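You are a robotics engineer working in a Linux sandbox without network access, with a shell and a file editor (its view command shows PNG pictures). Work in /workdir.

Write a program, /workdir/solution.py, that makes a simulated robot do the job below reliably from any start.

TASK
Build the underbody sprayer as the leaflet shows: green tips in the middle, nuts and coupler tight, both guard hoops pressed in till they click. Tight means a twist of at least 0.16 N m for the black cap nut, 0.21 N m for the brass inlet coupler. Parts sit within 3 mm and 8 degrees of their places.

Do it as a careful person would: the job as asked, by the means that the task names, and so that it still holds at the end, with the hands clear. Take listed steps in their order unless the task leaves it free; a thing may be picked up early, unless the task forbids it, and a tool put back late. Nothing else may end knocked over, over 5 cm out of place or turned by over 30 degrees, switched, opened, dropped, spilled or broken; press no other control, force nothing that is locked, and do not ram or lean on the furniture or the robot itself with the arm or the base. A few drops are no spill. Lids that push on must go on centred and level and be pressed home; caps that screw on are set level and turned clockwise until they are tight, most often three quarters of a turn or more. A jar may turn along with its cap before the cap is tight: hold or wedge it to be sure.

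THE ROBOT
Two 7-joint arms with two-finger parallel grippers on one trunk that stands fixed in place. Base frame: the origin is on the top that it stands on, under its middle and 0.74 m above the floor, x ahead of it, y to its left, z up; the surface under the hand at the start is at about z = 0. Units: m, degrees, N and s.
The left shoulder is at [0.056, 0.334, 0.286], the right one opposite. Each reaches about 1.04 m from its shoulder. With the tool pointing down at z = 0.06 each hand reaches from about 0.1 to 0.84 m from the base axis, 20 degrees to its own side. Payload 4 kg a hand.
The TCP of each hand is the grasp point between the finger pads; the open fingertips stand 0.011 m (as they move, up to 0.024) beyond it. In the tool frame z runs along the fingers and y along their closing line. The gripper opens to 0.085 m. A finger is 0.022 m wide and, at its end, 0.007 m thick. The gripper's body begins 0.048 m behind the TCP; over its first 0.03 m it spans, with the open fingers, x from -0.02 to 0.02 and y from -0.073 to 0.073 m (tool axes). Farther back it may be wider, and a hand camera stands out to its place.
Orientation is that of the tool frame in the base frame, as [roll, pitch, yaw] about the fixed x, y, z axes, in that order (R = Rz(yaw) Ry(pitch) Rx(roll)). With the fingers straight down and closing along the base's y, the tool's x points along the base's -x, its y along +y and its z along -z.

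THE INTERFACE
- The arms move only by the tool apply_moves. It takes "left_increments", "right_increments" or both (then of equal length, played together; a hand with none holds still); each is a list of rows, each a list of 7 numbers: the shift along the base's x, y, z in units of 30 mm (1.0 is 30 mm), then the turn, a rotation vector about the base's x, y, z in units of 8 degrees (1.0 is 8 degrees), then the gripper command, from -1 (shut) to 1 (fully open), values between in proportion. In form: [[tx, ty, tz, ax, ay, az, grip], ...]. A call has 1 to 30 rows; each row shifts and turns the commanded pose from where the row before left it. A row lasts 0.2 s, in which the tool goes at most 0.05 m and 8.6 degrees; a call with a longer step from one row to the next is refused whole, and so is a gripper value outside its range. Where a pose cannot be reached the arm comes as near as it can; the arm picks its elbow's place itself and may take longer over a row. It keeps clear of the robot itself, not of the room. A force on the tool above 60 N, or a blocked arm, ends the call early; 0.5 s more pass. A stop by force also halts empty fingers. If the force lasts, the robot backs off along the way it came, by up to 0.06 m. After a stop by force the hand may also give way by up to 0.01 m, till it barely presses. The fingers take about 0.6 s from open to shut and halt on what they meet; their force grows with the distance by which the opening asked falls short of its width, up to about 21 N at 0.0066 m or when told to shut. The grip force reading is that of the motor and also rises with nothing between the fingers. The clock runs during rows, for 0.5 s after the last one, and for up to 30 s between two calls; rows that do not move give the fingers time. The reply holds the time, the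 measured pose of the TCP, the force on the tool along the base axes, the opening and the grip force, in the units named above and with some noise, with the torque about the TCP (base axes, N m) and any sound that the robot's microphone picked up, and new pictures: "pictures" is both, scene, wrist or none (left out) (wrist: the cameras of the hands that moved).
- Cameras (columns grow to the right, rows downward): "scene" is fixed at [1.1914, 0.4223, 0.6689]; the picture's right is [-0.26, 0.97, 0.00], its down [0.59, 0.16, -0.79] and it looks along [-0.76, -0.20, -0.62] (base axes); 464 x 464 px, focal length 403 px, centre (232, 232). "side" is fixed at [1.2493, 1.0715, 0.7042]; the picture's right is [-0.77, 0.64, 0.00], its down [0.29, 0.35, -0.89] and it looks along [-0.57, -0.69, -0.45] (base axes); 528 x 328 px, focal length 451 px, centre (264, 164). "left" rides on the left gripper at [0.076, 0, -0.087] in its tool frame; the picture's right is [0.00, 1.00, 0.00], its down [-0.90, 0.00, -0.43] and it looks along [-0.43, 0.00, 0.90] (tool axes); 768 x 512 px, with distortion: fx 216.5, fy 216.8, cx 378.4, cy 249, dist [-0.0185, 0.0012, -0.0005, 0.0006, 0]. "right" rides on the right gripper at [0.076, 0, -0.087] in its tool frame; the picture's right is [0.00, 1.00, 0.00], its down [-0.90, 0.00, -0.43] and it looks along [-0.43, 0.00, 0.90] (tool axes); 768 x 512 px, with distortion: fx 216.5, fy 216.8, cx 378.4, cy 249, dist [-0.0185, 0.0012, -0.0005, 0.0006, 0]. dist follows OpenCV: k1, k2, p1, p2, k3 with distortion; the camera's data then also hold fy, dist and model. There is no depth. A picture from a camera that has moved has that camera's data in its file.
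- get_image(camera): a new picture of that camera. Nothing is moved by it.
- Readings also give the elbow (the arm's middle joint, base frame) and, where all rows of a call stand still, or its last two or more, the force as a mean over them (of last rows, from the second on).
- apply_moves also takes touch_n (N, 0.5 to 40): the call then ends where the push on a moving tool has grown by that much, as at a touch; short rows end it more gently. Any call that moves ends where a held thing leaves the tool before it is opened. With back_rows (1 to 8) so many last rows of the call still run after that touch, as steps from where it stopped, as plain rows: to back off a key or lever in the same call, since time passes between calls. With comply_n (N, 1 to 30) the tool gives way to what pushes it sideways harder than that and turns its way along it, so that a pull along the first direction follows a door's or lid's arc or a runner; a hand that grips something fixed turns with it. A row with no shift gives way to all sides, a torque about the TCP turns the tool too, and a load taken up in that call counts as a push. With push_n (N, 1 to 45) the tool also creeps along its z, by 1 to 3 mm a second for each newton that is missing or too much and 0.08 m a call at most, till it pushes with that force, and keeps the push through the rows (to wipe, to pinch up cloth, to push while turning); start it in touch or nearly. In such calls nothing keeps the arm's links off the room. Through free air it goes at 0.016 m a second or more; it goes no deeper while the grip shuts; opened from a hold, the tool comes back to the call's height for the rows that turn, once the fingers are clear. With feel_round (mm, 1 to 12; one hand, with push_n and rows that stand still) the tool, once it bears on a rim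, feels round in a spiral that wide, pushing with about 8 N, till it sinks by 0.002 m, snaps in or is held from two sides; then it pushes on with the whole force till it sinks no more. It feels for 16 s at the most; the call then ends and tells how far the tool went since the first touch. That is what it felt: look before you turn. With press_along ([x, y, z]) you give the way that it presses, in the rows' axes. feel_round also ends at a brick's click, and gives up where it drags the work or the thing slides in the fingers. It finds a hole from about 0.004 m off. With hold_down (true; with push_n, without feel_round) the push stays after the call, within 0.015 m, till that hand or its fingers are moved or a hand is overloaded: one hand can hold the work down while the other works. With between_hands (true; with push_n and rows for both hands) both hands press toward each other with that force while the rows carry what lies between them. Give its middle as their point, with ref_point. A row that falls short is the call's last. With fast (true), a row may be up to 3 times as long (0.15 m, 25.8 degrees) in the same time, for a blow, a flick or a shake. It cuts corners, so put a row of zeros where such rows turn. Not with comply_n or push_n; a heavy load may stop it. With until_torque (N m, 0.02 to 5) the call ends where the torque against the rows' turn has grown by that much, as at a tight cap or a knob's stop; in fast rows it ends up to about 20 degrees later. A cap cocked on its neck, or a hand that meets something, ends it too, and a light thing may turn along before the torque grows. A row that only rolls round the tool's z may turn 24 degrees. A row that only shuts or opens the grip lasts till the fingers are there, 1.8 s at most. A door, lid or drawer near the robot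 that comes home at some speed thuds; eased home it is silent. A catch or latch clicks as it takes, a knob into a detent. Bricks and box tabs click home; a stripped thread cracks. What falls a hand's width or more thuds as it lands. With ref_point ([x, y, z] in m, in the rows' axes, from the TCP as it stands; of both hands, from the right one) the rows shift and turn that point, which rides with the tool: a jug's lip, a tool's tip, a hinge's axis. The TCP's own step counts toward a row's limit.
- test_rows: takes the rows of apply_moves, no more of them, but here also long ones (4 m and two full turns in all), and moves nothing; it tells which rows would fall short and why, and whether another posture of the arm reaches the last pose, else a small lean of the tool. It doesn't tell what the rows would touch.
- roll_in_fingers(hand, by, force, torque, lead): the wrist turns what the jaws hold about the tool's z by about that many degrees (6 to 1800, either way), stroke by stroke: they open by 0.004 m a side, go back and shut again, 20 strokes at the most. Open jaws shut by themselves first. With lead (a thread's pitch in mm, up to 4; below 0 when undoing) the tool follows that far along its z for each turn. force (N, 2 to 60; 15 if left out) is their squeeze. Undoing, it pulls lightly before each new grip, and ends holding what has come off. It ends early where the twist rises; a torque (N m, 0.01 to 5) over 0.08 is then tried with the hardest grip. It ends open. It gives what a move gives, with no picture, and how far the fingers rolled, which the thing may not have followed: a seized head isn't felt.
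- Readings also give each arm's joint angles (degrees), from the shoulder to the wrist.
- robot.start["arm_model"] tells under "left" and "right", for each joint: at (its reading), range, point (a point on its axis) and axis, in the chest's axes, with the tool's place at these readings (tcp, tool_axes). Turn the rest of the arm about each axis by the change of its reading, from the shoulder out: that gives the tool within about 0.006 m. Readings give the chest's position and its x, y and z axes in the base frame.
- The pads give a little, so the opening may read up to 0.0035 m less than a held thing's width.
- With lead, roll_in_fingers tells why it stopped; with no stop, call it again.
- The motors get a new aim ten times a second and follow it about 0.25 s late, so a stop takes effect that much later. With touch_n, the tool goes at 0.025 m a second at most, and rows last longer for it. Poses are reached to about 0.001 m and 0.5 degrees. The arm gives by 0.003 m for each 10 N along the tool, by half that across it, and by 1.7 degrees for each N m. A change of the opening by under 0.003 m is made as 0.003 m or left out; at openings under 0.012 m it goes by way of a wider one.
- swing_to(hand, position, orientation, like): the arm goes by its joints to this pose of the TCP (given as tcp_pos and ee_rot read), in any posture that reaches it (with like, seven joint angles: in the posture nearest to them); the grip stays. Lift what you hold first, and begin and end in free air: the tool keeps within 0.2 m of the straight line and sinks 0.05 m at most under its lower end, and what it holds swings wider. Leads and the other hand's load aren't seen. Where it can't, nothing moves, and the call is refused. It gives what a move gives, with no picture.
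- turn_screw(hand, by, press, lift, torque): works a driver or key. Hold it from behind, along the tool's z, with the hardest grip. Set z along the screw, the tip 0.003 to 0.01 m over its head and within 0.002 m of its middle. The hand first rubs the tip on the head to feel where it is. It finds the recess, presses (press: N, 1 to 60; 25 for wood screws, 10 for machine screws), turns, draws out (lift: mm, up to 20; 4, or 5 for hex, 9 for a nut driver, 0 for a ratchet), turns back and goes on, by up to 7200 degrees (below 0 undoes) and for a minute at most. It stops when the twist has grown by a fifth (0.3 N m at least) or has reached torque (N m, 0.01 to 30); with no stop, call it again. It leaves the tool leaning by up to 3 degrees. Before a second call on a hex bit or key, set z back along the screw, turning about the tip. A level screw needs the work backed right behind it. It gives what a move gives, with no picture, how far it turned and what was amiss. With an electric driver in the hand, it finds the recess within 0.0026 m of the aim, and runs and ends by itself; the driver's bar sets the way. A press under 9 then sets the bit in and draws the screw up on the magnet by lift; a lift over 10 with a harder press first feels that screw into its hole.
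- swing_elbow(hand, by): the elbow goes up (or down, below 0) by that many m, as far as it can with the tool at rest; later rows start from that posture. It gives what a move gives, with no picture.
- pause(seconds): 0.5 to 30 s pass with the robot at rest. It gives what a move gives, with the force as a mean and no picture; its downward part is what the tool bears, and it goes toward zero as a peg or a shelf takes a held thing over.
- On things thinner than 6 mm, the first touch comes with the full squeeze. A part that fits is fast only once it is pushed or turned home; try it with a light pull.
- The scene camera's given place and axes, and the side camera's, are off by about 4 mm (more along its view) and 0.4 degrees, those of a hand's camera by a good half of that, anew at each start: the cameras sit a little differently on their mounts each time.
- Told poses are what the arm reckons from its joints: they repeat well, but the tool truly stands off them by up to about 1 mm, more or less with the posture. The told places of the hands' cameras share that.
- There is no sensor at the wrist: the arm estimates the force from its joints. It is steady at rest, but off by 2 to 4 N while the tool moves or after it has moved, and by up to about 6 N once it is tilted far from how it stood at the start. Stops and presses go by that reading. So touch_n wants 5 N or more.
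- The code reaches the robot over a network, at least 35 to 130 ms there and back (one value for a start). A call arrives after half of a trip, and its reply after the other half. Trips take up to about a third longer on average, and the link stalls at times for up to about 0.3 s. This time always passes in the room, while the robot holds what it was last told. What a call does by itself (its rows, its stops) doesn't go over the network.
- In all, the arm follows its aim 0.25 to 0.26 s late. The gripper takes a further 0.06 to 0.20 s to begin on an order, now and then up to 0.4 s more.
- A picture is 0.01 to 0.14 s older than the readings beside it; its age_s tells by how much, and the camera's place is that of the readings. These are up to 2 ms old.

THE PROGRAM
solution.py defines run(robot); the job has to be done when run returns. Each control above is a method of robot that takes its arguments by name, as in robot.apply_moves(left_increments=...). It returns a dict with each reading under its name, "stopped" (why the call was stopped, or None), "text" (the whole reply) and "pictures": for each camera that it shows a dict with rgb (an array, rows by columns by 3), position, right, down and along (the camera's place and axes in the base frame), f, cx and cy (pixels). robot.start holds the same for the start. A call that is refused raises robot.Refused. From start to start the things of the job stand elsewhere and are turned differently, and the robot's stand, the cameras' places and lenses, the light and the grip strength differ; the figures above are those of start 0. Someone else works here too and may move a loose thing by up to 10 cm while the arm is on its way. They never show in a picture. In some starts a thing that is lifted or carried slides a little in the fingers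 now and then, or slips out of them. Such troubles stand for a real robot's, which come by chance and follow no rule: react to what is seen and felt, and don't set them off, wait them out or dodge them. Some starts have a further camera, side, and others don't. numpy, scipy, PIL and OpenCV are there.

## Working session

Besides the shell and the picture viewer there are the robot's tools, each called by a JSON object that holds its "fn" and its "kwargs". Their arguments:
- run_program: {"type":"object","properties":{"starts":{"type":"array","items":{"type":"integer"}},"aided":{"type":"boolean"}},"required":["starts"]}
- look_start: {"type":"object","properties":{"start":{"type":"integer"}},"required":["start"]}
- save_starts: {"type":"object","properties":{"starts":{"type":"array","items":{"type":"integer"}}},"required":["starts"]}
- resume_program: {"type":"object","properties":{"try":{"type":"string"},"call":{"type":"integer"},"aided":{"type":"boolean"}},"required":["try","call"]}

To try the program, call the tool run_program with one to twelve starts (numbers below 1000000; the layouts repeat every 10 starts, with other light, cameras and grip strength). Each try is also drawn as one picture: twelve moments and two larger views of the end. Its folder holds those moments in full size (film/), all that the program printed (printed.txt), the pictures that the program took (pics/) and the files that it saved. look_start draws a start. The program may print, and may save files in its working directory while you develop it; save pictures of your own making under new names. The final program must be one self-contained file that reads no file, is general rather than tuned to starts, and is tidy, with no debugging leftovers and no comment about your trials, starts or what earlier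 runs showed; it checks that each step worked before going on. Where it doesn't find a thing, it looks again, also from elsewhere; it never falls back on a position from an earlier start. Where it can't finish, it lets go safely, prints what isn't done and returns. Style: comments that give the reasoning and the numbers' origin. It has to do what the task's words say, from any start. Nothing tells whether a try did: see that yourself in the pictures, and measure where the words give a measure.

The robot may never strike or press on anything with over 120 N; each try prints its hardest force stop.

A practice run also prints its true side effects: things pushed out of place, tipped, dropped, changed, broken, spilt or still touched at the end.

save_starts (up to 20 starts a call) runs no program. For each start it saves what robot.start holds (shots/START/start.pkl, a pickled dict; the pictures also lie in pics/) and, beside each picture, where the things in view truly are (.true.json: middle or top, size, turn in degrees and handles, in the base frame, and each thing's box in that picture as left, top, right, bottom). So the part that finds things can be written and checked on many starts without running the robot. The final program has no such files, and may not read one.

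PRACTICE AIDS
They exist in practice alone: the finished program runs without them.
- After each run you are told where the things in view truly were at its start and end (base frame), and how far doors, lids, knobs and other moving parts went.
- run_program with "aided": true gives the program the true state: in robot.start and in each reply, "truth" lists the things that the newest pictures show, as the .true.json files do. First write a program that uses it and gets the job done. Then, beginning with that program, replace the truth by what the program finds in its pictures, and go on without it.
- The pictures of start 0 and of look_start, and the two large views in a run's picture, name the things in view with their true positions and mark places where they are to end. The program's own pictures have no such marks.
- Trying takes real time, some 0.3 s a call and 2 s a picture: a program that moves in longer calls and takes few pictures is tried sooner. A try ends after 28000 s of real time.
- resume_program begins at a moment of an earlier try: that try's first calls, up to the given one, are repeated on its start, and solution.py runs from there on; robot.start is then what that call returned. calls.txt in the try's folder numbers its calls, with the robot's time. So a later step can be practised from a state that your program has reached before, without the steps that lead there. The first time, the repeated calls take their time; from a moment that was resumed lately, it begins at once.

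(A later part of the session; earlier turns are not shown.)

```bash
cd /workdir; sed -n 560,1080p solution.py
```

```text
GREEN, YELLOW = (Kind('tip', colour, TIP, 11, (0, 42, 105, 180)) for colour in ('green', 'yellow'))
NUT = Kind('nut', 'black', turned((0, 25, 16, 16, False)), 12.5, (0, 90))
COUPLER = Kind('coupler', 'brass', turned((0, 25, 16, 16, False), (25, 38, 7, 7, True),
                                          (38, 52, 5.5, 5.5, True)), 12.5, (0, 90, 109))
HOOP = Kind('hoop', 'orange', hoop_pieces(), 70, (0,))
HOOP_PATTERN = [('orange', 97, 1, [(0, y) for y in (-26, -13, 0, 13, 26)]),
                ('orange', 75, 1, [(0, -45), (0, 45)]), ('orange', 45, 1, [(0, -45), (0, 45)])]


@dataclass(eq=False)
class Part:
    """A part in the room; its top leans by `tilt` toward `yaw`."""
    kind: Kind
    middle: np.ndarray
    yaw: float = 0.0
    tilt: float = 0.0
    score: float = 0.0

    @property
    def frame(self):
        ahead = heading(self.yaw)
        cos, sin = np.cos(np.radians(self.tilt)), np.sin(np.radians(self.tilt))
        return np.array([cos * ahead - sin * UP, np.cross(UP, ahead), sin * ahead + cos * UP])

    @property
    def upright(self):
        return self.tilt == 0

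    def carry(self, points):
        return (points - self.kind.middle * UP) @ self.frame + self.middle

    def at(self, height):
        return self.carry(height * UP)

    def resting(self, floor):
        lowest = self.carry(self.kind.rims)[..., 2].min()
        return replace(self, middle=self.middle + (floor - lowest) * UP)

    def rods(self):
        ends = self.carry(self.kind.ends).reshape(-1, 6)
        return np.c_[ends, self.kind.radii.max(1)]


class Patch:
    """What a view shows round a point, laid on the level through that point."""
    FINE = 4   # outlines are drawn this much finer than the cells, to place them between pixels

    def __init__(self, view, kind, centre, top):
        self.eye, self.centre = view.eye, centre
        self.cell = max(0.0008, kind.size / 55)
        self.count = int((1.25 * kind.size + 0.012) / self.cell) * 2 + 1
        steps = (np.arange(self.count) - self.count // 2) * self.cell
        points = centre + np.stack([*np.meshgrid(steps, steps), np.zeros((self.count,) * 2)], -1)
        pixels = view.project(points)
        self.known = view.sample(view.free, pixels)
        if kind is NUT:   # the floor beyond the table's edge is as dark as a nut
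            behind = self.eye + (points - self.eye) * self.eye[2] / (self.eye[2] - centre[2])
            self.known *= read_map(top, behind) > 0.99
        colour = view.sample(view.mask(kind.colour), pixels)

        # Steel has no colour of its own; it only differs from what it lies on.
        looks = np.stack([view.sample(layer, pixels) for layer in (view.u, view.v, view.light)], -1)
        ground = np.median(looks[self.known >= np.median(self.known)], 0)
        steel = ramp(np.linalg.norm((looks - ground) * [1.5, 1.5, 1], axis=-1), 0.12, 0.3)
        steel *= ramp(np.hypot(looks[..., 0], looks[..., 1]), 0.4, 0.25) * (1 - colour)
        self.seen = np.dstack([colour, steel])

    def draw(self, part):
        rays = part.carry(part.kind.rims) - self.eye
        flat = self.eye + rays * (self.centre[2] - self.eye[2]) / np.minimum(rays[..., 2:], -MM)
        cells = (flat - self.centre)[..., :2] / self.cell + self.count / 2
        corners = np.clip((cells * self.FINE - 0.5) * 16, -1e6, 1e6).round().astype(np.int32)
        canvas = np.zeros((self.count * self.FINE,) * 2 + (2,), np.uint8)
        for i in np.argsort(-np.linalg.norm(rays.mean(1), axis=1)):
            paint = (0, 255) if part.kind.steel[i] else (255, 0)
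            cv2.fillConvexPoly(canvas, cv2.convexHull(corners[i]), paint, shift=4)
        return cv2.resize(canvas, (self.count,) * 2, interpolation=cv2.INTER_AREA) / 255

    def drawn_to_colour(self, part):
        """The part, shifted so that its colour lies in the mean where that colour is seen."""
        drawn = self.draw(part)[..., 0] + 1e-9
        seen = self.seen[..., 0] * self.round(drawn, 0.008) + 1e-9
        shift = np.subtract(center_of_mass(seen), center_of_mass(drawn * self.known + 1e-9))
        return replace(part, middle=part.middle + np.r_[shift[::-1], 0] * self.cell)

    def round(self, drawn, margin):
        return self.known * cv2.dilate(drawn, np.ones((2 * round(margin / self.cell) + 1,) * 2))

    def misfit(self, part):
        return ((self.draw(part) - self.seen) * self.known[..., None] * [1, 0.6]).ravel()

    def overlap(self, part):
        """The areas of 'both' and 'either' for drawn and seen colour, up to 4 mm round the part."""
        drawn, seen = self.draw(part)[..., 0], self.seen[..., 0]
        near = self.round(drawn, 0.004)
        return (np.minimum(drawn, seen) * near).sum(), (np.maximum(drawn, seen) * near).sum()


def agreement(part, patches):
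    both, either = np.sum([patch.overlap(part) for patch in patches], 0)
    return both / (either + 10)


def fit_part(part, patches, floor, propped=False):
    """Moves a part till its outline fits best; returns the remaining misfit and the part.

    For a part that is propped on a ring or a rim, tilt and height are free as well.
    """
    def shifted(by):
        x, y, yaw, tilt, lift = np.pad(by, (0, 5 - len(by)))
        moved = replace(part, middle=part.middle + [x * MM, y * MM, 0],
                        yaw=part.yaw + yaw * turn, tilt=part.tilt + tilt * turn)
        return moved.resting(floor + lift * MM)

    def misfit(by):
        return np.concatenate([patch.misfit(shifted(by)) for patch in patches] + [stiff * by])

    turn = np.degrees(MM / part.kind.size)   # a step moves the outline by about a millimetre
    free = 5 if propped else 3 if 0 < part.tilt < 180 or part.kind is HOOP else 2
    stiff = np.array([0, 0, 0, 0.7, 1.5])[:free]
    by, errors = np.zeros(free), misfit(np.zeros(free))
    for probe in 2, 2, 1, 1, 0.5, 0.5, 0.3:
        slopes = np.array([misfit(by + probe * way) - misfit(by - probe * way)
                           for way in np.eye(free)]) / (2 * probe)
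        step = -np.linalg.solve(slopes @ slopes.T + 0.1 * np.eye(free), slopes @ errors)
        # Where outlines barely overlap the step comes out short, so longer ones are tried too.
        tries = [(by + length * step, misfit(by + length * step)) for length in (0.5, 1, 2, 4)]
        by, errors = min(tries + [(by, errors)], key=lambda pair: pair[1] @ pair[1])
    found = shifted(by)
    found.score = agreement(found, patches)
    return errors @ errors, found


def centred(part, view):
    """Shadows blur a standing nut's colour, so it is placed by the edges of its top."""
    if part.kind is NUT and part.upright:
        top = part.at(0.025)
        edges = np.vstack([ring_edge(0, 0, top[2] / MM, radius) for radius in (7, 16)])
        part.middle[:2] = fit_edges([view], edges, np.r_[top[:2], 0], reaches=(3, 2, 1.5))[0][:2]
    return part


def right_way_round(nut, before, views):
    """A nut's outline is the same from both ends.

    Standing, its top is as bright 10.5 mm from the middle as near the edge, but its open end
    under half as bright. Lying, it is taken to point the way that it was laid.
    """
    if not nut.upright:
        return replace(nut, yaw=nut.yaw + 180 * (abs(wrap(nut.yaw - before.yaw)) > 90))
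    rings = nut.at(0.025) + np.multiply.outer([0.0105, 0.0143], circle())
    inner, outer = sum(np.median(view.sample(view.light, view.project(rings)), 1) for view in views)
    return replace(nut, tilt=180) if inner < 0.72 * outer else nut


def best_views(views, point, count):
    """The nearest views that have the point well in the picture."""
    clear = [view for view in views if view.shows(point)]
    return sorted(clear, key=lambda view: np.linalg.norm(view.eye - point))[:count]


def identify(seen, views, top, floor, may_lean):
    """Tries all the ways in which a part could rest so as to show its colour where it was seen.

    The more ways there are to fit by chance, the better a fit has to be. Clutter round the part
    adds alike to every misfit, so that handicap is bounded by the part's own area.
    """
    kind, point = seen.kind, seen.middle
    patches = [Patch(view, kind, point, top) for view in views]
    bound = 0.6 * sum(patch.draw(seen)[..., 0].sum() for patch in patches)
    ray = point - views[0].eye
    fits = []
    for tilt in kind.rests:
        guesses = []
        for yaw in seen.yaw + np.arange(0, 360, 30 if 0 < tilt < 180 else 360):
            guess = Part(kind, point, yaw, tilt).resting(floor)
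            guess.middle = point + ray * (guess.middle[2] - point[2]) / ray[2]
            guess = patches[0].drawn_to_colour(guess)
            guesses.append((sum((patch.misfit(guess) ** 2).sum() for patch in patches), guess))
        for _, guess in sorted(guesses, key=lambda pair: pair[0])[:2]:
            misfit, part = fit_part(guess, patches, floor)
            fits.append((misfit + 0.1 * min(misfit, bound) * (tilt > 0), part))
            if 0 < tilt < 180 and may_lean:
                misfit, part = fit_part(part, patches, floor, propped=True)
                if abs(part.tilt - tilt) < 28 and part.tilt > 20:
                    fits.append((misfit + 0.35 * min(misfit, bound), part))
    return min(fits, key=lambda pair: pair[0])[1]


def sightings(kind, views, top):
    """Guesses for parts where the views agree on their colour, the clearest first."""
    if kind is HOOP:
        maps = [(*matches(views, HOOP_PATTERN, range(0, 180, 4)), 0.074)]
    else:
        blur = 2.5 if kind in (NUT, COUPLER) else 1.2
        maps = [(cv2.GaussianBlur(level_map(views, kind.colour, z), (0, 0), blur), 0 * top, z)
                for z in ((0.03, 0.01) if kind.family == 'strainer' else (0.016,))]
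    # A part may overhang the table's edge, but the floor there is as black as a nut.
    # So is the trunk, which also hides the table behind it.
    resize = cv2.erode if kind is NUT else cv2.dilate
    ahead = (resize(top, np.ones((5, 5))) > 0) & (MAP[..., 0] > -0.08)
    ahead &= np.hypot(np.maximum(MAP[..., 0], 0), MAP[..., 1]) > 0.08
    found = []
    for level, yaws, z in maps:
        level = level + 1e-4 * (MAP[..., 0] + MAP[..., 1] / 7).astype(np.float32)   # breaks ties
        peaks = (level == cv2.dilate(level, np.ones((7, 7)))) & (level > 0.35) & ahead
        found += [Part(kind, np.r_[xy, z], float(yaw), 0, value)
                  for xy, yaw, value in zip(MAP[peaks], yaws[peaks], level[peaks])]
    return sorted(found, key=lambda part: -part.score)


def gaps(points, rods):
    """The distance of each point to each rod (rows of end, end and radius)."""
    starts, spans = rods[:, :3], rods[:, 3:6] - rods[:, :3]
    lengths = np.linalg.norm(spans, axis=1)
    ways = spans / lengths[:, None]
    along = points @ ways.T - (starts * ways).sum(1)
    square = (points ** 2).sum(1)[:, None] - 2 * points @ starts.T + (starts ** 2).sum(1)
    beside = np.sqrt(np.maximum(square - along ** 2, 0)) - rods[:, 6]
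    beyond = np.maximum(-along, along - lengths)
    return np.where((beside > 0) & (beyond > 0), np.hypot(beside, beyond),
                    np.maximum(beside, beyond))


# ---------------------------------------------------------------- what is where

@dataclass(eq=False)
class Seat:
    """A place on the bar. A part's base meets it at `entry`, sinks to `rest` and ends at `home`."""
    kind: Kind
    spot: tuple
    entry: float
    rest: float
    home: float
    under: 'Seat' = None
    filled: bool = False   # the part is in it
    done: bool = False     # and has been seen there, screwed tight or clicked home
    turned: float = 0.0    # how far a cap has been screwed
    failures: int = 0      # of screwing or pressing
    doubted: bool = False  # a close view did not show the seat clearly


def leaflet_steps():
    """The leaflet's steps 2 to 5. The heights were felt with the parts in the fingers."""
    strainers = [Seat(kind, spot, PORT_TOP * MM, 0.0555, 0.0555)
                 for kind, spot in zip([BLUE] * 4 + [RED], PORTS)]
    tips = [Seat(kind, under.spot, 0.0865, 0.0805, 0.0805, under)
            for kind, under in zip([YELLOW, GREEN, GREEN, YELLOW], strainers)]
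    caps = [Seat(NUT, under.spot, 0.1025, 0.074, 0.0685, under) for under in tips]
    caps.append(Seat(COUPLER, PORTS[4], 0.0865, 0.071, 0.065, strainers[4]))
    hoops = [Seat(HOOP, (x, 0), SOCKET_TOP * MM, 0.032, 0.030) for x in (-FOOT_X, FOOT_X)]
    return [strainers, tips, caps, hoops]


def posts(spots, height, radius):
    return [(x, y, 0, x, y, height, radius) for x, y in spots]


# Whatever is in the hand's way is a set of rods: end, end and radius.
BAR_RODS = ([(-165, -12, 38, 165, -12, 38, 17), (0, 0, 38, 0, 60, 38, 17)]
            + [(x, -66, 17, x, 66, 17, 17) for x in (-FOOT_X, FOOT_X)]
            + posts(SOCKETS, SOCKET_TOP, 11.5) + posts(PORTS, 66, 15) + posts(PORTS, PORT_TOP, 11))
RIM = [(91.3, 136.3), (-91.3, 136.3), (-91.3, -136.3), (91.3, -136.3)]
TRAY_RODS = ([(*a, z, *b, z, 1.6) for a, b in zip(RIM, RIM[1:] + RIM) for z in (3, 7, 10.6)]
             + posts(STRAINER_RINGS, 16, 10.3) + posts(TIP_RINGS, 11.5, 6.3))
LEAFLET_RODS = [(-LEAFLET_HALF - 5, z / 2 + 12, z, LEAFLET_HALF + 5, z / 2 + 12, z, 17)
                for z in range(10, LEAFLET_TOP, 25)]
TRUNK_RODS = posts([(0, 0)], 700, 30) + posts([(0, 0)], 120, 65) + posts([(60, 330)], 340, 52)


def placed_rods(rods, place):
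    rods = np.array(rods) * MM
    return np.c_[placed(rods[:, :3], place), placed(rods[:, 3:6], place), rods[:, 6]]


class Bench:
    """What the robot knows of the things on the table."""

    def __init__(self):
        self.steps = leaflet_steps()
        self.seats = sum(self.steps, [])
        self.bar = self.tray = self.leaflet = self.top = self.room = None
        self.loose = []
        self.misses = []   # poses of the grasps that have failed

    def open_seats(self):
        """What is left of the leaflet's first unfinished step."""
        left = [[seat for seat in step if not seat.done and seat.failures < 3]
                for step in self.steps]
        return next(filter(None, left), [])

    def read_fixtures(self, views):
        """Finds them roughly, which is enough to move about and to aim the next views."""
        self.bar = search(views, BAR_PATTERN)
        self.tray = search(views, TRAY_PATTERN)
        self.read_leaflet(views)

    def read_leaflet(self, views):
        """The tray's long sides look much like the leaflet's foot, so they are left out."""
        self.leaflet = search(views, LEAFLET_PATTERN, ~in_tray(MAP, self.tray, 0.04))

    def read_parts(self, views, kinds):
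        if self.top is None:   # only the first survey takes in the whole leaflet
            self.read_leaflet(views)
        self.top, self.room = find_top(views)
        self.loose = []
        for kind in kinds:
            wanted = sum(seat.kind is kind and not seat.filled for seat in self.seats)
            for seen in sightings(kind, views, self.top)[:4 * wanted + 12]:
                if self.count(kind) == wanted:
                    break
                near = best_views(views, seen.middle, 3)
                if near and not self.known(seen):
                    part = self.identify(seen, near)
                    if part.score > (0.55 if len(near) > 1 else 0.7) and not self.known(part):
                        self.loose.append(part)

    def missing(self):
        """Whether the step at hand needs more parts of some kind than are known."""
        kinds = [seat.kind for seat in self.open_seats() if not seat.filled]
        return any(kinds.count(kind) > self.count(kind) for kind in kinds)

    def count(self, kind):
        return sum(part.kind is kind for part in self.loose)

    def identify(self, seen, views):
        room = gaps(seen.middle[None], self.rods(without=[seen])).min() - seen.kind.size
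        return identify(seen, views, self.top, self.ground(seen), may_lean=room < 0.003)

    def bar_edges(self):
        bare = [seat.spot for seat in self.steps[0] if not seat.filled]
        return np.vstack([FEET_EDGES] + [ring_edge(x, y, PORT_TOP, BORE) for x, y in bare])

    def refresh(self, target, view):
        """Refits a part from straight above, and the tray and the standing parts round it."""
        if in_tray(target.middle, self.tray, 0.04):
            tray, _, share = fit_edges([view], TRAY_EDGES, self.tray, reaches=(3, 1.5))
            if share < 0.15:
                raise Trouble('the tray is not where it was')
            self.tray = tray
        for part in self.loose:
            near = part.upright and apart(part.middle, target.middle) < 0.06
            if part is target or (near and part.kind is not HOOP and view.shows(part.middle)):
                patch = Patch(view, part.kind, part.middle, self.top)
                _, found = fit_part(part, [patch], self.ground(part))
                if found.score > 0.45 and part.upright:
                    part.middle, part.yaw = found.middle, found.yaw
                elif found.score < (0.45 if part is target else 0.2):
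                    raise Trouble(f'the {part.kind.name} is not where it was')
        centred(target, view)

    def locate(self, seat, view):
        """The part as it is to sit, placed by what a view shows of the seat itself."""
        part = self.mounted(seat)
        if seat.under:
            under = self.see_mounted(seat.under, view)
            if not under:
                seat.under.done = False
                raise Trouble(f'the {seat.under.kind.name} is not where it was')
            # A cap has to meet the port, in which what lies under it has a millimetre of play.
            trust = 0.5 if seat.kind in (NUT, COUPLER) else 1
            part.middle[:2] += trust * (under.middle - part.middle)[:2]
            return part
        surveyed = np.r_[part.middle[:2], part.yaw]
        if seat.kind is HOOP:
            place, _, share = fit_edges([view], FOOT_EDGES, surveyed)
        else:   # a bore's edge can be faint; this view and the survey are each good to 0.5 mm
            bore = ring_edge(0, 0, PORT_TOP, BORE_FROM_ABOVE)
            place, _, share = fit_edges([view], bore, surveyed, reaches=(2, 1.5))
            place = (place + surveyed) / 2
        if share > 0.3:
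            part.middle[:2], part.yaw = place[:2], place[2]
        elif not seat.doubted:   # once a new survey has found the bar, that is gone by
            seat.doubted = True
            raise Trouble(f'the seat for the {seat.kind.name} is not clearly seen')
        return part

    def see_mounted(self, seat, view):
        """The part in its seat, or None if it is not seen there."""
        part = self.mounted(seat)
        _, found = fit_part(part, [Patch(view, seat.kind, part.middle, self.top)], part.at(0)[2])
        if found.score > 0.4 and apart(found.middle, part.middle) < 0.006:
            return centred(found, view)
        return None

    def known(self, part):
        """Whether the part would lie in something that is known already."""
        point, room = (part.at(0.093), 0.02) if part.kind is HOOP else (part.middle, 0.002)
        return gaps(point[None], self.rods(tray=False)).min() < room

    def floor(self, points):
        return TRAY_FLOOR * MM * in_tray(points, self.tray)

    def ground(self, part):
        """What a part rests on; the floor of the hoops' holder is as thick as the tray's."""
        if part.kind is HOOP:
            return TRAY_FLOOR * MM * (read_map(self.room, part.middle) < 0.006)
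        return self.floor(part.middle)

    def mounted(self, seat):
        """The part as it sits in its seat."""
        base = seat.home if seat.done else seat.rest
        middle = placed([*np.multiply(seat.spot, MM), base + seat.kind.middle], self.bar)
        return Part(seat.kind, middle, self.bar[2])

    def rods(self, without=(), tray=True):
        parts = [part for part in self.loose if part not in without]
        parts += [self.mounted(seat) for seat in self.seats if seat.filled and seat not in without]
        return np.vstack([placed_rods(BAR_RODS, self.bar), placed_rods(TRUNK_RODS, (0, 0, 0)),
                          placed_rods(LEAFLET_RODS, self.leaflet)]
                         + [placed_rods(TRAY_RODS, self.tray)] * tray
                         + [part.rods() for part in parts])

    def clearances(self, pose, balls, rods):
        """How near the hand and the forearm come to each rod, and to the surface under them."""
        wrist, elbow = wrist_and_elbow(pose)
        points = np.vstack([pose[:3] + balls[:, :3] @ rot(*pose[3:]).T,
                            np.linspace(wrist, elbow, 5)])
        room = gaps(points, rods)
        room[(room < 0) & (rods[:, 6] < 0.002)] *= 4   # the tray's rim is too thin to cut deeply
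        room = np.c_[room, points[:, 2] - self.floor(points) + MM]
        return (room - np.r_[balls[:, 3], [0.05] * 5][:, None]).min(0)

    def clearance(self, pose, balls, rods):
        return self.clearances(pose, balls, rods).min()

    def route(self, start, goal, balls):
        """The lowest clear way: straight, or up, across and down.

        It keeps 18 mm from everything, but for those things that are nearer at one of its ends.
        A hand that leans far would pass through the forearm's line as it turns, and flip the
        wrist over; so it comes upright for a large turn.
        """
        rods, best = self.rods(), (-np.inf,)
        ends = np.minimum(*(self.clearances(end, balls, rods) for end in (start, goal)))
        wanted = np.minimum(ends - 0.2 * abs(ends), 0.018)
        for height in 0, 0.13, 0.17, 0.21, 0.26, 0.32, 0.4:
            way = []
            for end in start, goal:
                corner = raised(end, max(height - end[2], 0))
                if abs(start[3] - goal[3]) > 45 and np.hypot(*end[4:]) > 16:
                    corner[4:] = 0
                if abs(corner - end).max() > 0.005:
                    way.append(within_reach(corner))
            way = [start, *way, goal]
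            spare = min((self.clearances(pose, balls, rods) - wanted).min()
                        for a, b in zip(way, way[1:])
                        for pose in np.linspace(a, b, int(np.linalg.norm(
                            (b - a) * [1, 1, 1, 0.002, 0.004, 0.004]) / 0.015) + 2))
            if spare >= 0:
                return way[1:]
            best = max(best, (spare, -height, way[1:]))
        return best[2]


# ---------------------------------------------------------------- choosing grips

HOVER = 0.045   # the hand comes straight down from this much higher

# Standing parts: the width gripped, the fingertips' height over the base, and how much higher
# they must be for each unit of slope. That clears rings, the tray's rim and a tip's flange.
STANDING = {'strainer': (0.0186, 0.023, 0.003), 'tip': (0.0125, 0.0123, 0.007),
            'nut': (0.032, 0.009, 0.011), 'coupler': (0.032, 0.009, 0.011),
            'hoop': (0.010, 0.093, 0.0)}
HOOP_DEPTH = 0.027   # the fingertips go on past a hoop's top bar, so that it sits deep and firm


def tilts_for(kind):
    """A hoop's seat can be so near the shoulder that only a hand that leans far gets there."""
    return sorted(range(42, -43, -7) if kind is HOOP else range(28, -22, -7), key=abs)


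def ways_to_turn(part):
    """Lists (height and width of the grip, the tilt to set the part down at, cost).

    Fingers that lean 45 degrees one way can lean as much the other way, and so stand a part up.
    A tip needs two goes: by its flange till it rests on its stub, then by its body.
    """
    if part.kind.family == 'tip':
        flange, body = (0.00725, 0.0186), (0.0155, 0.0125)
        if part.tilt < 80:
            return [(*body, 0, 0), (*flange, 42, 8)]
        return [(*flange, 42, 0), (*flange, 105, 8)]
    hold = (part.kind.middle, STANDING[part.kind.family][0])
    return [(*hold, 0, 0), (*hold, part.kind.rests[1], 8)]


@dataclass
class Grasp:
    """How to take a part. With a goal, it is to be set down again as that, the tool at `axes`."""
    part: Part
    pose: np.ndarray
    width: float
    opening: float
    cost: float
    goal: Part = None
    axes: np.ndarray = None
    seat: Seat = None

    @property
    def balls(self):
        return hand_balls(self.opening, self.width)


def crowding(room):
    """The cost of passing things this closely; places are known to about a millimetre."""
    return max(0, 4 - room / MM) ** 2 / 4


def awkwardness(bench, pose, like):
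    """The cost of turning the hand aside, of leaving a pose it has, and of repeating a miss."""
    change = 0 if like is None else np.linalg.norm(pose[3:] - like[3:])
    misses = sum((abs(pose - miss) < [0.012] * 3 + [13] * 3).all() for miss in bench.misses)
    return 0.006 * abs(pose[3] - bearing(pose)) + 0.02 * change + 5 * misses


def standing_pose(part, yaw, tilt, higher=0.0):
    width, height, per_slope = STANDING[part.kind.family]
    tips = part.at(height + higher + per_slope * abs(np.tan(np.radians(tilt))))
    back = finger_reach(width) - HOOP_DEPTH * (part.kind is HOOP)
    return np.r_[tips - back * rot(yaw, tilt)[:, 2], yaw, tilt, 0]
```

```bash
cd /workdir; sed -n 1080,1420p solution.py
```

```text
    return np.r_[tips - back * rot(yaw, tilt)[:, 2], yaw, tilt, 0]


def yaws_for(part):
    if part.kind is HOOP:   # the fingers shut across its top bar
        return wrap(part.yaw + np.array([-90.0, 90.0]))
    return np.arange(-170.0, 171, 10)


def seat_yaws(bench, seat, tilt):
    """The longest run of yaws at which the hand can work at a seat with this tilt."""
    part, rods = bench.mounted(seat), bench.rods(without=[seat])
    rods = rods[np.hypot(*(rods[:, :2] - part.middle[:2]).T) > 0.005]   # not the seat's own port
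    width = STANDING[seat.kind.family][0]
    runs = [[]]
    for yaw in yaws_for(part):
        pose = standing_pose(part, yaw, tilt)
        if (reachable(pose) and reachable(raised(pose, HOVER))
                and bench.clearance(pose, hand_balls(width + 0.012, width), rods) > 0.005):
            runs[-1].append(yaw)
        else:
            runs.append([])
    return max(runs, key=len)


def working_range(bench, seat):
    """The tilt, and the first and the last yaw, for the longest clockwise stroke at a seat."""
    cap, runs = seat.kind in (NUT, COUPLER), []
    for tilt in tilts_for(seat.kind):
        yaws = seat_yaws(bench, seat, tilt)
        if len(yaws) >= (8 if cap else 1):
            runs.append((min(len(yaws), 13) - abs(tilt) / 4, tilt, yaws))
    if not runs:
        raise Trouble(f'there is no room at the seat for the {seat.kind.name}')
    _, tilt, yaws = max(runs)
    ahead = bearing(bench.mounted(seat).middle)
    if not cap:
        return tilt, *[min(yaws, key=lambda yaw: abs(yaw - ahead))] * 2
    last = np.clip(ahead - 80, yaws[0], max(yaws[0], yaws[-1] - 160))
    return tilt, min(last + 160, yaws[-1]), last


def plan_taking(bench, part, seat, like=None):
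    """The best grasp of a standing part that also lets the hand put it in its seat."""
    width, rods = STANDING[part.kind.family][0], bench.rods(without=[part])
    options = []
    for tilt in tilts_for(part.kind):
        if not seat_yaws(bench, seat, tilt):
            continue
        for yaw, higher, spare in product(yaws_for(part), (0, 0.0025), (0.005, 0.0025)):
            pose = standing_pose(part, yaw, tilt, higher)
            cost = (0.06 * abs(tilt) + 300 * (higher + 0.005 - spare)
                    + awkwardness(bench, pose, like))
            options.append(Grasp(part, pose, width, width + 2 * spare, cost))
    best = None
    for grasp in sorted(options, key=lambda grasp: grasp.cost):
        if best and grasp.cost > best.cost:
            break
        if reachable(grasp.pose):
            grasp.cost += crowding(bench.clearance(grasp.pose, grasp.balls, rods))
            best = grasp if not best or grasp.cost < best.cost else best
    return best


def free_spots(bench, part):
    """Bare places on the table where the arm works at ease, the handiest first.

    A part that topples may roll, so places near the table's edge are the last choice.
    Those beside the trunk and under the parked hand are left out.
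    """
    cells = MAP[::8, ::8][((bench.room > 0.045) & (MAP[..., 0] > 0.22))[::8, ::8]]
    inland = read_map(cv2.distanceTransform(bench.top, cv2.DIST_L2, 5) * CELL, cells)
    spots = np.c_[cells, np.zeros(len(cells))]
    room = np.minimum(gaps(spots + 0.02 * UP, bench.rods(without=[part])).min(1), 0.08)
    out = np.linalg.norm(cells - SHOULDER[:2], axis=1)
    cost = (abs(out - 0.47) - 4 * room - 3 * np.minimum(inland, 0.13)
            + 0.2 * np.linalg.norm(cells - part.middle[:2], axis=1))
    return [spots[i] for i in np.argsort(cost) if room[i] > 0.03][:60]


def fenced(part, rods):
    """Whether a leaning part that slid away, base first, would meet something before the edge."""
    path = part.middle - np.outer(np.arange(0, 0.3, 0.005), heading(part.yaw))
    return gaps(path, rods).min() < 0.003


def plan_setting_down(bench, part, spots, tilt, lean, way, inside, balls):
    """Where the hand, leaning by `lean`, can leave the part so that it is easy to take again."""
    rods, best = bench.rods(without=[part]), (np.inf, None, None)
    for (rank, spot), turn in product(enumerate(spots), (0, 30, -30, 60, -60, 90, -90, 115, -115)):
        cost, yaw = 0.03 * rank + 0.006 * abs(turn), bearing(spot) + turn
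        if cost > best[0]:
            continue
        goal = Part(part.kind, spot, wrap(yaw + 90 - 90 * way), tilt).resting(0)
        pose = np.r_[goal.middle - rot(yaw, lean) @ inside, yaw, lean, 0]
        poses = [pose, raised(pose, HOVER)]
        if tilt:   # to stand it up from there, the hand will come from the side of its top
            poses.append(np.r_[goal.middle + 0.012 * UP, wrap(goal.yaw + 180), 48, 0])
        if all(map(reachable, poses)):
            room = min(bench.clearance(pose, balls[balls[:, 3] > 0], rods) for pose in poses)
            cost += crowding(room - 0.004) + 1.5 * (0 < tilt < 90 and not fenced(goal, rods))
            if cost < best[0]:
                best = cost, goal, rot(yaw, lean)
    return best


def plan_turning(bench, part, like=None):
    """The best way to take a part and set it down standing, or at least lying more handily."""
    options = []
    for (height, width, tilt, cost), way, lean in product(ways_to_turn(part), (-1, 1),
                                                          range(-42, 61, 6)):
        end_lean = lean + way * (part.tilt - tilt)
        if not -48 <= end_lean <= 63 or (part.tilt > 150 and tilt == 0):
            continue
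        # A lying part is gripped across; rolled about its axis a little, the hand reaches farther.
        for spin in (0, 8, -8, 16, -16) if 0 < part.tilt < 180 else range(0, 360, 20):
            axes = (Rotation.from_rotvec(spin * part.frame[2], degrees=True).as_matrix()
                    @ rot(part.yaw + (90 - 90 * way), lean))
            for depth, side in np.array([*product((7, 5, 3, 1.5), (0, -3, 3, -6, 6))]) * MM:
                point = np.array([side, 0, finger_reach(width) - depth])
                pose = make_pose(part.at(height) - axes @ point, axes)
                price = (cost + 0.0005 * ((lean - 8) ** 2 + (end_lean - 8) ** 2)
                         + 0.1 * abs(pose[5]) + 400 * (0.007 - depth) + 150 * abs(side)
                         + awkwardness(bench, pose, like))
                options.append((price, pose, width, tilt, end_lean, way))

    # The part's own wider pieces are in the fingers' way too.
    others, spots, endings, best = bench.rods(without=[part]), free_spots(bench, part), {}, None
    for price, pose, width, tilt, end_lean, way in sorted(options, key=lambda option: option[0]):
        if best and price > best.cost:
            break
        if not reachable(pose):
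            continue
        rods = np.vstack([others] + [rod for rod in part.rods() if rod[6] > width / 2 + MM])
        inside = (part.middle - pose[:3]) @ rot(*pose[3:])
        cost, opening = min((price + extra + crowding(bench.clearance(
            pose, hand_balls(width + 2 * spare, width), rods) + 1.5 * MM), width + 2 * spare)
            for spare, extra in ((0.005, 0), (0.0025, 0.8)))
        if best and cost > best.cost:
            continue
        balls, key = hand_balls(width + 0.008, width), (width, tilt, end_lean, way)
        if key not in endings:
            endings[key] = plan_setting_down(bench, part, spots, tilt, end_lean, way, inside, balls)
        extra, goal, axes = endings[key]
        if goal:
            lowest = (goal.middle + (balls[:, :3] - inside) @ axes.T)[:, 2] - balls[:, 3]
            cost += extra + crowding(lowest.min() + 3.5 * MM)
            if not best or cost < best.cost:
                best = Grasp(part, pose, width, opening, cost, goal, axes)
    return best


def plan(bench, part, seat, like=None):
    """The best grasp, or None. At a cost of 40 the hand would cut some 8 mm into something."""
    grasp = plan_taking(bench, part, seat, like) if part.upright else None
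    if not grasp and part.kind is not HOOP:
        grasp = plan_turning(bench, part, like)
    return replace(grasp, seat=seat) if grasp and grasp.cost < 40 else None


# ---------------------------------------------------------------- screwing

PITCH = 0.002 / 360                      # of the threads, for each degree
TIGHT = {NUT: 0.16, COUPLER: 0.21}       # N m, from the task
AMPLE = 0.45                             # twice that; at about 0.6 the bar would turn along


class Screwing:
    """Screws a cap down stroke by stroke. It meets its seat after 780 to 1200 degrees.

    There the fingers slip round it, at a twist that rises to about 0.4 N m once in 30 degrees.
    That is tight enough, and too little to strip the thread.
    """

    def __init__(self, arm, seat, cap, tilt):
        self.arm, self.seat, self.cap, self.tilt = arm, seat, cap, tilt
        self.idle = []   # readings of the twist while there is none

    def pose(self, yaw, further=0.0):
        sunk = min((self.seat.turned + further) * PITCH, self.seat.rest - self.seat.home)
        return raised(standing_pose(self.cap, yaw, self.tilt), -sunk)

    def turn(self, by, row=20.0, **options):
        """Turns the hand clockwise about the cap's axis.

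        Shut, it follows the thread and bears down by 2 mm, some 5 N, which steadies the bar.
        """
        start, shut = self.arm.aim[3], self.arm.opening == 0
        steps = np.linspace(0, by, int(abs(by) / (row + 0.1)) + 2)[1:]
        poses = [raised(self.pose(start - step, shut * step), -0.002 * shut) for step in steps]
        self.arm.follow(poses, fast=row > 8, **options)
        self.seat.turned += shut * (start - self.arm.aim[3])

    def feel(self):
        """Twists on through up to 30 degrees; returns the mean and the highest twist it held.

        One reading is off by up to 0.1 N m, so only means of several count.
        """
        twists, peak = [], 0.0
        while len(twists) < 12 and peak < AMPLE and (len(twists) != 4 or np.mean(twists) > 0.05):
            self.turn(2.5)
            twists.append(self.arm.twist - np.mean(self.idle))
            peak = max(peak, sum(twists[-3:]) / 3)
        return np.mean(twists), peak

    def run(self, first, last):
        """Begins with the open fingers round the cap, at yaw `first`."""
        arm, seat, before = self.arm, self.seat, 0.0
        for stroke in range(round(2000 / (first - last))):
            self.idle.append(arm.twist)
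            arm.take_hold(self.cap.kind, STANDING[self.cap.kind.family][0])
            self.idle.append(arm.twist)
            if seat.turned > 700:
                # A cap that runs free takes under 0.03 N m, one on its seat 0.2 in the mean.
                mean, peak = self.feel()
                if peak >= AMPLE:
                    return
                if peak > TIGHT[seat.kind] and (mean > 0.17 or min(mean, before) > 0.1):
                    self.turn(35, row=7)   # makes sure of one whole slip on the seat
                    return
                before = mean
            if stroke == 0:   # pressed, so that the thread takes
                self.turn(min(arm.aim[3] - last, 120), row=7.5, push_n=5)
            elif seat.turned < 600:
                self.turn(arm.aim[3] - last)
            else:
                self.turn(arm.aim[3] - last, until_torque=0.3)
            arm.grip(0.041)
            self.idle.append(arm.twist)
            self.turn(arm.aim[3] - first)
        raise Trouble(f'the {seat.kind.name} does not get tight')


# ---------------------------------------------------------------- the job

# A part counts as inside its seat once it is no more than this above its rest.
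SLACK = {'strainer': 0.010, 'tip': 0.003, 'nut': 0.0025, 'coupler': 0.0025, 'hoop': 0.007}
# Where to try again (mm, in the tool's x and y). The fingers centre a part along y only.
NUDGES = [(0, 0), (1, 0), (-1, 0), (0, 1), (0, -1), (2.2, 0), (-2.2, 0)]
SMALL = (NUT, COUPLER, RED, BLUE, GREEN, YELLOW)


class Job:
    def __init__(self, robot):
        self.arm, self.bench = Arm(robot), Bench()
        # A fit to a picture that shows nothing of use ends in one of the last two.
        self.faults = (Trouble, robot.Refused, ValueError, cv2.error)
        self.mount = None     # the hand camera's error, once it is measured
        self.surveys = 0
        self.surveyed = ()    # the kinds whose places are known
        self.bar_known = False
        self.held = None      # the grasp whose part is in the fingers
        self.inside = None    # that part's middle, in the tool's frame
        self.load = np.zeros((0, 4))   # and its outline, as balls

    # -------- moving and looking

    def balls(self):
        """The hand and its load. The fingers may take part of the next move to open or close."""
        narrow, wide = sorted(np.round([self.arm.width, self.arm.opening or self.arm.width], 3))
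        return np.vstack([hand_balls(wide, narrow), self.load])

    def slipped(self):
        return self.held and self.arm.width < self.held.width - 0.0045

    def check_hold(self):
        if self.slipped():
            raise Trouble(f'the {self.held.part.kind.name} slipped out of the fingers')

    def travel(self, goal, **options):
        self.arm.go(*self.bench.route(self.arm.aim, goal, self.balls()), **options)
        self.check_hold()

    def unwind(self, stuck=False):
        """Rises over the leaflet's top and takes a roomy posture again, if there is need."""
        arm = self.arm
        if stuck or arm.wound_up:
            arm.move(within_reach(raised(arm.aim, max(0.33 - arm.aim[2], 0))))
            arm.unwind()
            self.check_hold()

    def view(self):
        mount = np.zeros(6) if self.mount is None else self.mount
        return View(self.arm.picture(), mount, self.arm.pose, self.arm.width)

    def look_at(self, point, yaw, tilt, height=0.16):
        """Puts the camera straight over a point, or as near to that as there is room for."""
        axes, rods = rot(yaw, np.clip(tilt, -7, 21)), self.bench.rods()
        shifts = product(np.arange(0, 0.25, 0.02), np.arange(0, 0.11, 0.025))
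        for higher, aside in sorted(shifts, key=sum):
            eye = point + (height + higher) * UP + aside * heading(yaw)
            pose = within_reach(make_pose(eye - axes @ CAMERA, axes))
            if (self.bench.clearance(pose, self.balls(), rods) > 0.018
                    and apart(wrist_and_elbow(pose)[0], SHOULDER) > 0.12):
                break
        self.travel(pose, rest=1)
        return self.view()

    def look_at_seat(self, seat, yaw, tilt):
        point = np.r_[self.bench.mounted(seat).middle[:2], seat.entry]
        return self.look_at(point, yaw, tilt, 0.24 if seat.kind is HOOP else 0.16)

    def look_at_part(self, part, yaw, tilt):
        if part.kind is not HOOP:
            return self.look_at(part.middle, yaw, tilt)
        # From straight above, a hoop's top mirrors the lamps and looks as pale as the wood.
        across = heading(part.yaw) * np.sign(heading(part.yaw)[0])
        return self.look_at(part.middle + 0.05 * across, yaw, tilt, 0.19)

    def see_mounted(self, seat):
        tilt, yaw, _ = working_range(self.bench, seat)
        return self.bench.see_mounted(seat, self.look_at_part(self.bench.mounted(seat), yaw, tilt))

    def survey(self, kinds):
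        """Finds the bar and the parts of these kinds afresh, each time from other places."""
        bench, views = self.bench, []
        shift = 0.03 * heading(137 * self.surveys) * (self.surveys > 0)
        self.surveys += 1
        self.unwind()
        if not self.held:
            self.arm.opening = OPEN   # the fingers hide least so
        if self.mount is None:
            for pose in (0.35, 0.22, 0.33, 0, 0, 0), (0.45, 0.17, 0.33, -70, 0, 0):
                self.arm.go(np.r_[shift, 0, 0, 0] + pose, rest=1)
                views.append(self.view())
            bench.read_fixtures(views)

        # Three sides of the bar show its place and, the first time, how the camera sits.
        middle = np.r_[bench.bar[:2], 0] + shift
        close = [self.look_at(middle + 0.07 * heading(yaw), yaw, tilt, 0.29)
                 for yaw, tilt in ((-75, 0), (65, 0), (0, 5))]
        views += close
        mounts = np.outer([0, -5, 5], np.eye(6)[2]) if self.mount is None else [()]
        guess = search(views, BAR_PATTERN)
        bar, mount, share = best_fit(close, bench.bar_edges(), guess, mounts=mounts)
        if share < (0.45 if self.mount is None else 0.25):   # a good fit has 0.7, or 0.5 later on
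            raise Trouble('the bar is not clearly seen')
        bench.bar, self.bar_known = bar, True
        if self.mount is None:
            self.mount = mount
            for view in views:
```

```bash
cd /workdir; sed -n 1420,1740p solution.py
```

```text
            for view in views:
                view.aim(mount)
        if kinds:
            views += (self.view_hoops if HOOP in kinds else self.view_tray)(views, shift)
            bench.read_parts(views, kinds)
            if bench.missing():
                bench.read_parts(views + self.view_beside_bar(shift), kinds)
            self.surveyed = kinds

    def view_tray(self, views, shift):
        points = np.r_[self.bench.tray[:2], 0] + shift + [(-0.02, y, 0) for y in (-0.16, 0, 0.15)]
        close = [self.look_at(point, bearing(point) / 2, 8, 0.24) for point in points]
        # Only the rings tell the tray's two long sides apart, so both ways round are tried.
        views = views + close
        tray, _, share = best_fit(views, TRAY_EDGES, search(views, TRAY_PATTERN), turns=(0, 180))
        if share < 0.2:
            raise Trouble('the tray is not clearly seen')
        self.bench.tray = tray
        return close

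    def view_beside_bar(self, shift):
        """Looks along both sides of the bar, where a part that fell may lie hidden."""
        spots = [(x, 0.09 * side, 0) for side in (-1, 1) for x in side * np.array([-0.2, 0, 0.2])]
        return [self.look_at(point, bearing(point), 0, 0.26)
                for point in placed(spots, self.bench.bar) + shift]

    def view_hoops(self, views, shift):
        """Looks closely where the other views show the most orange, leaving out a fitted hoop."""
        for seat, view in product(self.bench.steps[-1], views):
            if seat.filled:
                view.hide(view.project(self.bench.mounted(seat).carry(HOOP.rims).reshape(-1, 3)))
        orange = cv2.GaussianBlur(level_map(views, 'orange', 0.08), (0, 0), 10)
        middle = np.r_[MAP.reshape(-1, 2)[(orange * self.bench.top).argmax()], 0] + shift
        return [self.look_at(middle + step, max(yaw, bearing(middle) - 60), -7, 0.31)
                for step, yaw in (((0.1, 0.02, 0), -75), ((0, -0.07, 0), -90), ((0.05, 0, 0), -30))]

    # -------- taking and setting down

    def reach_for(self, kind, pose, opening):
        """Lowers the open fingers round a part."""
        arm = self.arm
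        arm.opening = opening
        self.travel(raised(pose, HOVER))
        for _ in range(2):   # the force reading wanders; only a real obstacle stops the hand twice
            if not arm.move(raised(pose, 0.004), pose, step=0.005, touch_n=8):
                return
            if arm.pose[2] < pose[2] + 0.004:
                return arm.go(raised(arm.aim, 0.001))
        raise Trouble(f'the fingers met something beside the {kind.name}')

    def replan(self, grasp):
        better = plan(self.bench, grasp.part, grasp.seat, like=grasp.pose)
        if not better:
            raise Trouble(f'the {grasp.part.kind.name} is out of reach')
        return better

    def take(self, grasp):
        """Looks, grips and lifts. Does nothing more if the part lies otherwise than was thought."""
        arm, bench, part = self.arm, self.bench, grasp.part
        self.unwind()
        arm.opening = max(grasp.opening, 0.04)
        above = self.look_at_part(part, *grasp.pose[3:5])
        bench.refresh(part, above)
        grasp = self.replan(grasp)
        self.travel(raised(grasp.pose, HOVER), rest=1)

        # A second view tells how it lies, and that nobody has moved it meanwhile.
        views = [above, self.view()]
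        found = bench.identify(part, views)
        if found.score < 0.45 or apart(found.middle, part.middle) > 0.006:
            raise Trouble(f'the {part.kind.name} is not where it was')
        if part.kind is NUT:
            found = right_way_round(found, part, views)
        if not (found.upright and part.upright):
            surprise = abs(found.tilt - part.tilt) > 20
            part.middle, part.yaw, part.tilt = found.middle, found.yaw, found.tilt
            if surprise:
                return
            grasp = self.replan(grasp)
        bench.misses.append(grasp.pose)   # until it has worked
        self.reach_for(part.kind, grasp.pose, grasp.opening)
        arm.take_hold(part.kind, grasp.width)
        bench.misses.pop()

        pose, axes = arm.pose, rot(*arm.pose[3:])
        self.held = replace(grasp, pose=pose)
        self.inside = (part.middle - pose[:3]) @ axes * [1, 0, 1]   # the fingers centre it in y
        rings = np.linspace(*np.split(part.kind.rims[:, ::4], 2, axis=1), 4)
        outline = (part.carry(rings.reshape(-1, 3)) - pose[:3]) @ axes
        self.load = np.c_[outline, np.zeros(len(outline))]
        bench.loose.remove(part)
        arm.go(raised(arm.aim, 0.02), raised(arm.aim, HOVER), step=0.008)
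        self.check_hold()

    def carrying(self, part, axes):
        """The pose that brings the held part to where `part` is."""
        return make_pose(part.middle - axes @ self.inside, axes)

    def let_go(self, by=0.008):
        self.arm.grip(min(self.arm.width + by, OPEN))
        self.held, self.load = None, self.load[:0]

    def rise(self, by=HOVER):
        self.arm.go(raised(self.arm.aim, 0.012), raised(self.arm.aim, by), step=0.015)

    def give_up_hold(self):
        """Decides to set the held part down as it was, to be gripped afresh."""
        held = self.held
        way = 1 if abs(wrap(held.pose[3] - held.part.yaw)) < 90 else -1
        _, held.goal, held.axes = plan_setting_down(
            self.bench, held.part, free_spots(self.bench, held.part), held.part.tilt,
            held.pose[4], way, self.inside, held.balls)
        if not held.goal:
            held.goal, held.axes = held.part, rot(*held.pose[3:])

    def set_down(self):
        goal, pose = self.held.goal, self.carrying(self.held.goal, self.held.axes)
        self.travel(raised(pose, HOVER))
        if not self.arm.move(raised(pose, 0.008), step=0.005, touch_n=8):
            self.arm.move(raised(pose, -0.002), step=0.001, touch_n=5)
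        self.check_hold()
        self.let_go()
        self.bench.loose.append(goal)
        self.rise()

    # -------- putting parts in

    def put(self):
        """Sets the held part in its seat and lets go."""
        seat, (tilt, roll) = self.held.seat, self.held.pose[4:]
        yaws = seat_yaws(self.bench, seat, 7 * round(tilt / 7))
        if not yaws:
            return self.give_up_hold()
        _, first, _ = working_range(self.bench, seat)
        yaw = min(yaws, key=lambda other: abs(other - first))
        if seat.kind is HOOP:   # in line with the sockets, the hoop would hide one of them
            goal = self.bench.locate(seat, self.look_at_seat(seat, yaw - 45 * np.sign(yaw), 0))
            yaw = min(yaws_for(goal), key=lambda other: abs(other - yaw))
        else:
            view = self.look_at_seat(seat, yaw, tilt)
            if self.bench.see_mounted(seat, view):
                seat.filled = True
                self.give_up_hold()
                raise Trouble(f'the seat has its {seat.kind.name} already')
            goal = self.bench.locate(seat, view)
        self.arm.clicked = False
        if not self.insert(seat, self.carrying(goal, rot(yaw, tilt, roll))):
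            self.give_up_hold()
            raise Trouble(f'the {seat.kind.name} would not go in')
        self.let_go()
        seat.filled, seat.turned = True, 0.0
        self.rise()

    def insert(self, seat, pose):
        """Lowers the held part gently; where it lands on the rim, tries beside that."""
        def inside():
            self.check_hold()
            return arm.pose[2] - pose[2] < SLACK[seat.kind.family]

        arm, over = self.arm, raised(pose, seat.entry - seat.rest + 0.004)
        cap = seat.kind in (NUT, COUPLER)
        self.travel(raised(over, 0.016))
        for x, y in NUDGES[:3] if cap else NUDGES:
            nudge = np.r_[placed([x * MM, y * MM, 0], (0, 0, pose[3])), 0, 0, 0]
            # The stop comes 0.3 s late, so slow rows keep the push under 10 N.
            if not arm.move(over + nudge, step=0.004, touch_n=8):
                arm.move(raised(pose, -0.002) + nudge, step=0.0012, touch_n=6)
            # A cap has under 1 mm of play, but sits firmly enough in the fingers to be guided in.
            for feeling in ({}, {'feel_round': 4}) if cap else ():
                if not inside():
                    arm.follow([arm.aim] * 10, push_n=7, **feeling)
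            if inside():
                return True
            over[2] = max(over[2], arm.pose[2] + 0.003)
            arm.go(np.r_[arm.aim[:2], over[2:]], step=0.005)
        self.rise()
        return False

    def finish(self, seat):
        """Sees that the part is in its seat, then screws a cap tight or presses a hoop home."""
        part = self.see_mounted(seat)
        if not part:   # putting it in may have dragged the bar
            self.survey(())
            part = self.see_mounted(seat)
        if not part:
            seat.filled = False
            raise Trouble(f'the {seat.kind.name} is not seen in its seat')
        if seat.rest == seat.home:
            seat.done = True
            return
        seat.failures += 1       # until it has worked
        self.bar_known = False   # the bar is light, and this work drags it a little
        tilt, yaw, last = working_range(self.bench, seat)
        width = STANDING[seat.kind.family][0]
        if seat.kind is HOOP:
            pose = standing_pose(part, min(yaws_for(part), key=lambda y: abs(y - yaw)), tilt)
            self.reach_for(HOOP, pose, width + 0.016)
            self.arm.take_hold(HOOP, width)
            self.press()
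        else:
            screwing = Screwing(self.arm, seat, part, tilt)
            pose = screwing.pose(yaw)
            self.reach_for(seat.kind, pose, width + 0.012)
            screwing.run(yaw, last)
        seat.done = True
        self.let_go(0.02 if seat.kind is HOOP else 0.008)
        self.rise(pose[2] + HOVER - self.arm.aim[2])

    def press(self):
        """Presses a hoop home; its clips take at about 25 N.

        It may first slide up between the fingers, by some 20 mm, till their links bear on it.
        """
        arm, start = self.arm, self.arm.aim
        for force, depth in (30, 0.03), (40, 0.04):
            arm.move(raised(start, -depth), step=0.0012, touch_n=force)
            arm.move(np.r_[start[:2], arm.pose[2], start[3:]], step=0.005)   # eases off
            if arm.clicked:
                return
        raise Trouble('the hoop did not click')

    # -------- the steps

    def next_grasp(self, seats):
        """The easiest grasp for any of the empty seats; standing parts go first and make room."""
        bench, grasps = self.bench, []
        for kind in dict.fromkeys(seat.kind for seat in seats):
            seat = max((seat for seat in seats if seat.kind is kind),
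                       key=lambda seat: apart(bench.mounted(seat).middle, SHOULDER))
            grasps += [plan(bench, part, seat) for part in bench.loose if part.kind is kind]
        grasps = [grasp for grasp in grasps if grasp]
        if grasps and seats[0].kind is HOOP:   # the one with more room is kept for the near seat
            return min(grasps, key=lambda grasp: grasp.part.middle[0])
        if grasps:
            return min(grasps, key=lambda grasp: grasp.cost + 6 * bool(grasp.goal))

        # A part that is nowhere else may have dropped into its seat, or been overlooked there.
        for seat in seats:
            seat.filled = bool(self.see_mounted(seat))
        raise Trouble(f'no {seats[0].kind.name} is found within reach')

    def advance(self, seats):
        """Does the next thing toward finishing these seats."""
        filled = [seat for seat in seats if seat.filled]
        if self.held and self.held.goal:
            self.set_down()
        elif filled:
            self.finish(filled[0])
        elif self.held and self.held.seat in seats:
            self.put()
        elif self.held:
            self.give_up_hold()
        elif seats[0].kind not in self.surveyed:
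            self.survey((HOOP,) if seats[0].kind is HOOP else SMALL)
        elif not self.bar_known:
            self.survey(())
        else:
            self.take(self.next_grasp(seats))

    def get_clear(self):
        """Opens the fingers unless they carry something, and rises."""
        arm = self.arm
        arm.aim = arm.pose
        if arm.opening == 0 and (self.slipped() or not self.held):
            self.let_go()
        arm.move(raised(arm.aim, 0.02), within_reach(raised(arm.aim, 0.07)), step=0.015)

    def recover(self, seats, stuck):
        """After any trouble nothing is taken for granted, least of all the bar's place."""
        self.get_clear()
        self.unwind(stuck)
        self.surveyed = ()
        self.survey(() if self.held else (HOOP,) if seats[0].kind is HOOP else SMALL)

    def build(self):
        troubles = in_a_row = 0
        for _ in range(250):
            seats = self.bench.open_seats()
            if not seats or troubles > 16:
                break
            try:
                if in_a_row:
                    self.recover(seats, stuck=in_a_row > 1)
                else:
                    self.advance(seats)
                in_a_row = 0
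            except self.faults as trouble:
                print(f'Trying again: {trouble}.')
                troubles, in_a_row = troubles + 1, in_a_row + 1

    def withdraw(self):
        """Sets down what is still held, and lifts the hand clear of everything."""
        arm = self.arm
        self.get_clear()
        if self.held:
            try:
                self.give_up_hold()
                self.set_down()
            except self.faults:   # then it is lowered right here, till it touches
                arm.move(raised(arm.aim, 0.02 - arm.aim[2]), step=0.003, touch_n=6)
                self.let_go()
        arm.move(within_reach(raised(arm.aim, max(0.3 - arm.aim[2], 0))))


def run(robot):
    job = Job(robot)
    job.arm.get_ready()
    job.build()
    job.withdraw()
    for seat in job.bench.seats:
        if not seat.done:
            state = 'is in its seat but not known to be fast' if seat.filled else 'is not fitted'
            print(f'Not done: one {seat.kind.name} {state}.')
    if all(seat.done for seat in job.bench.seats):
        print('The sprayer is built.')
```

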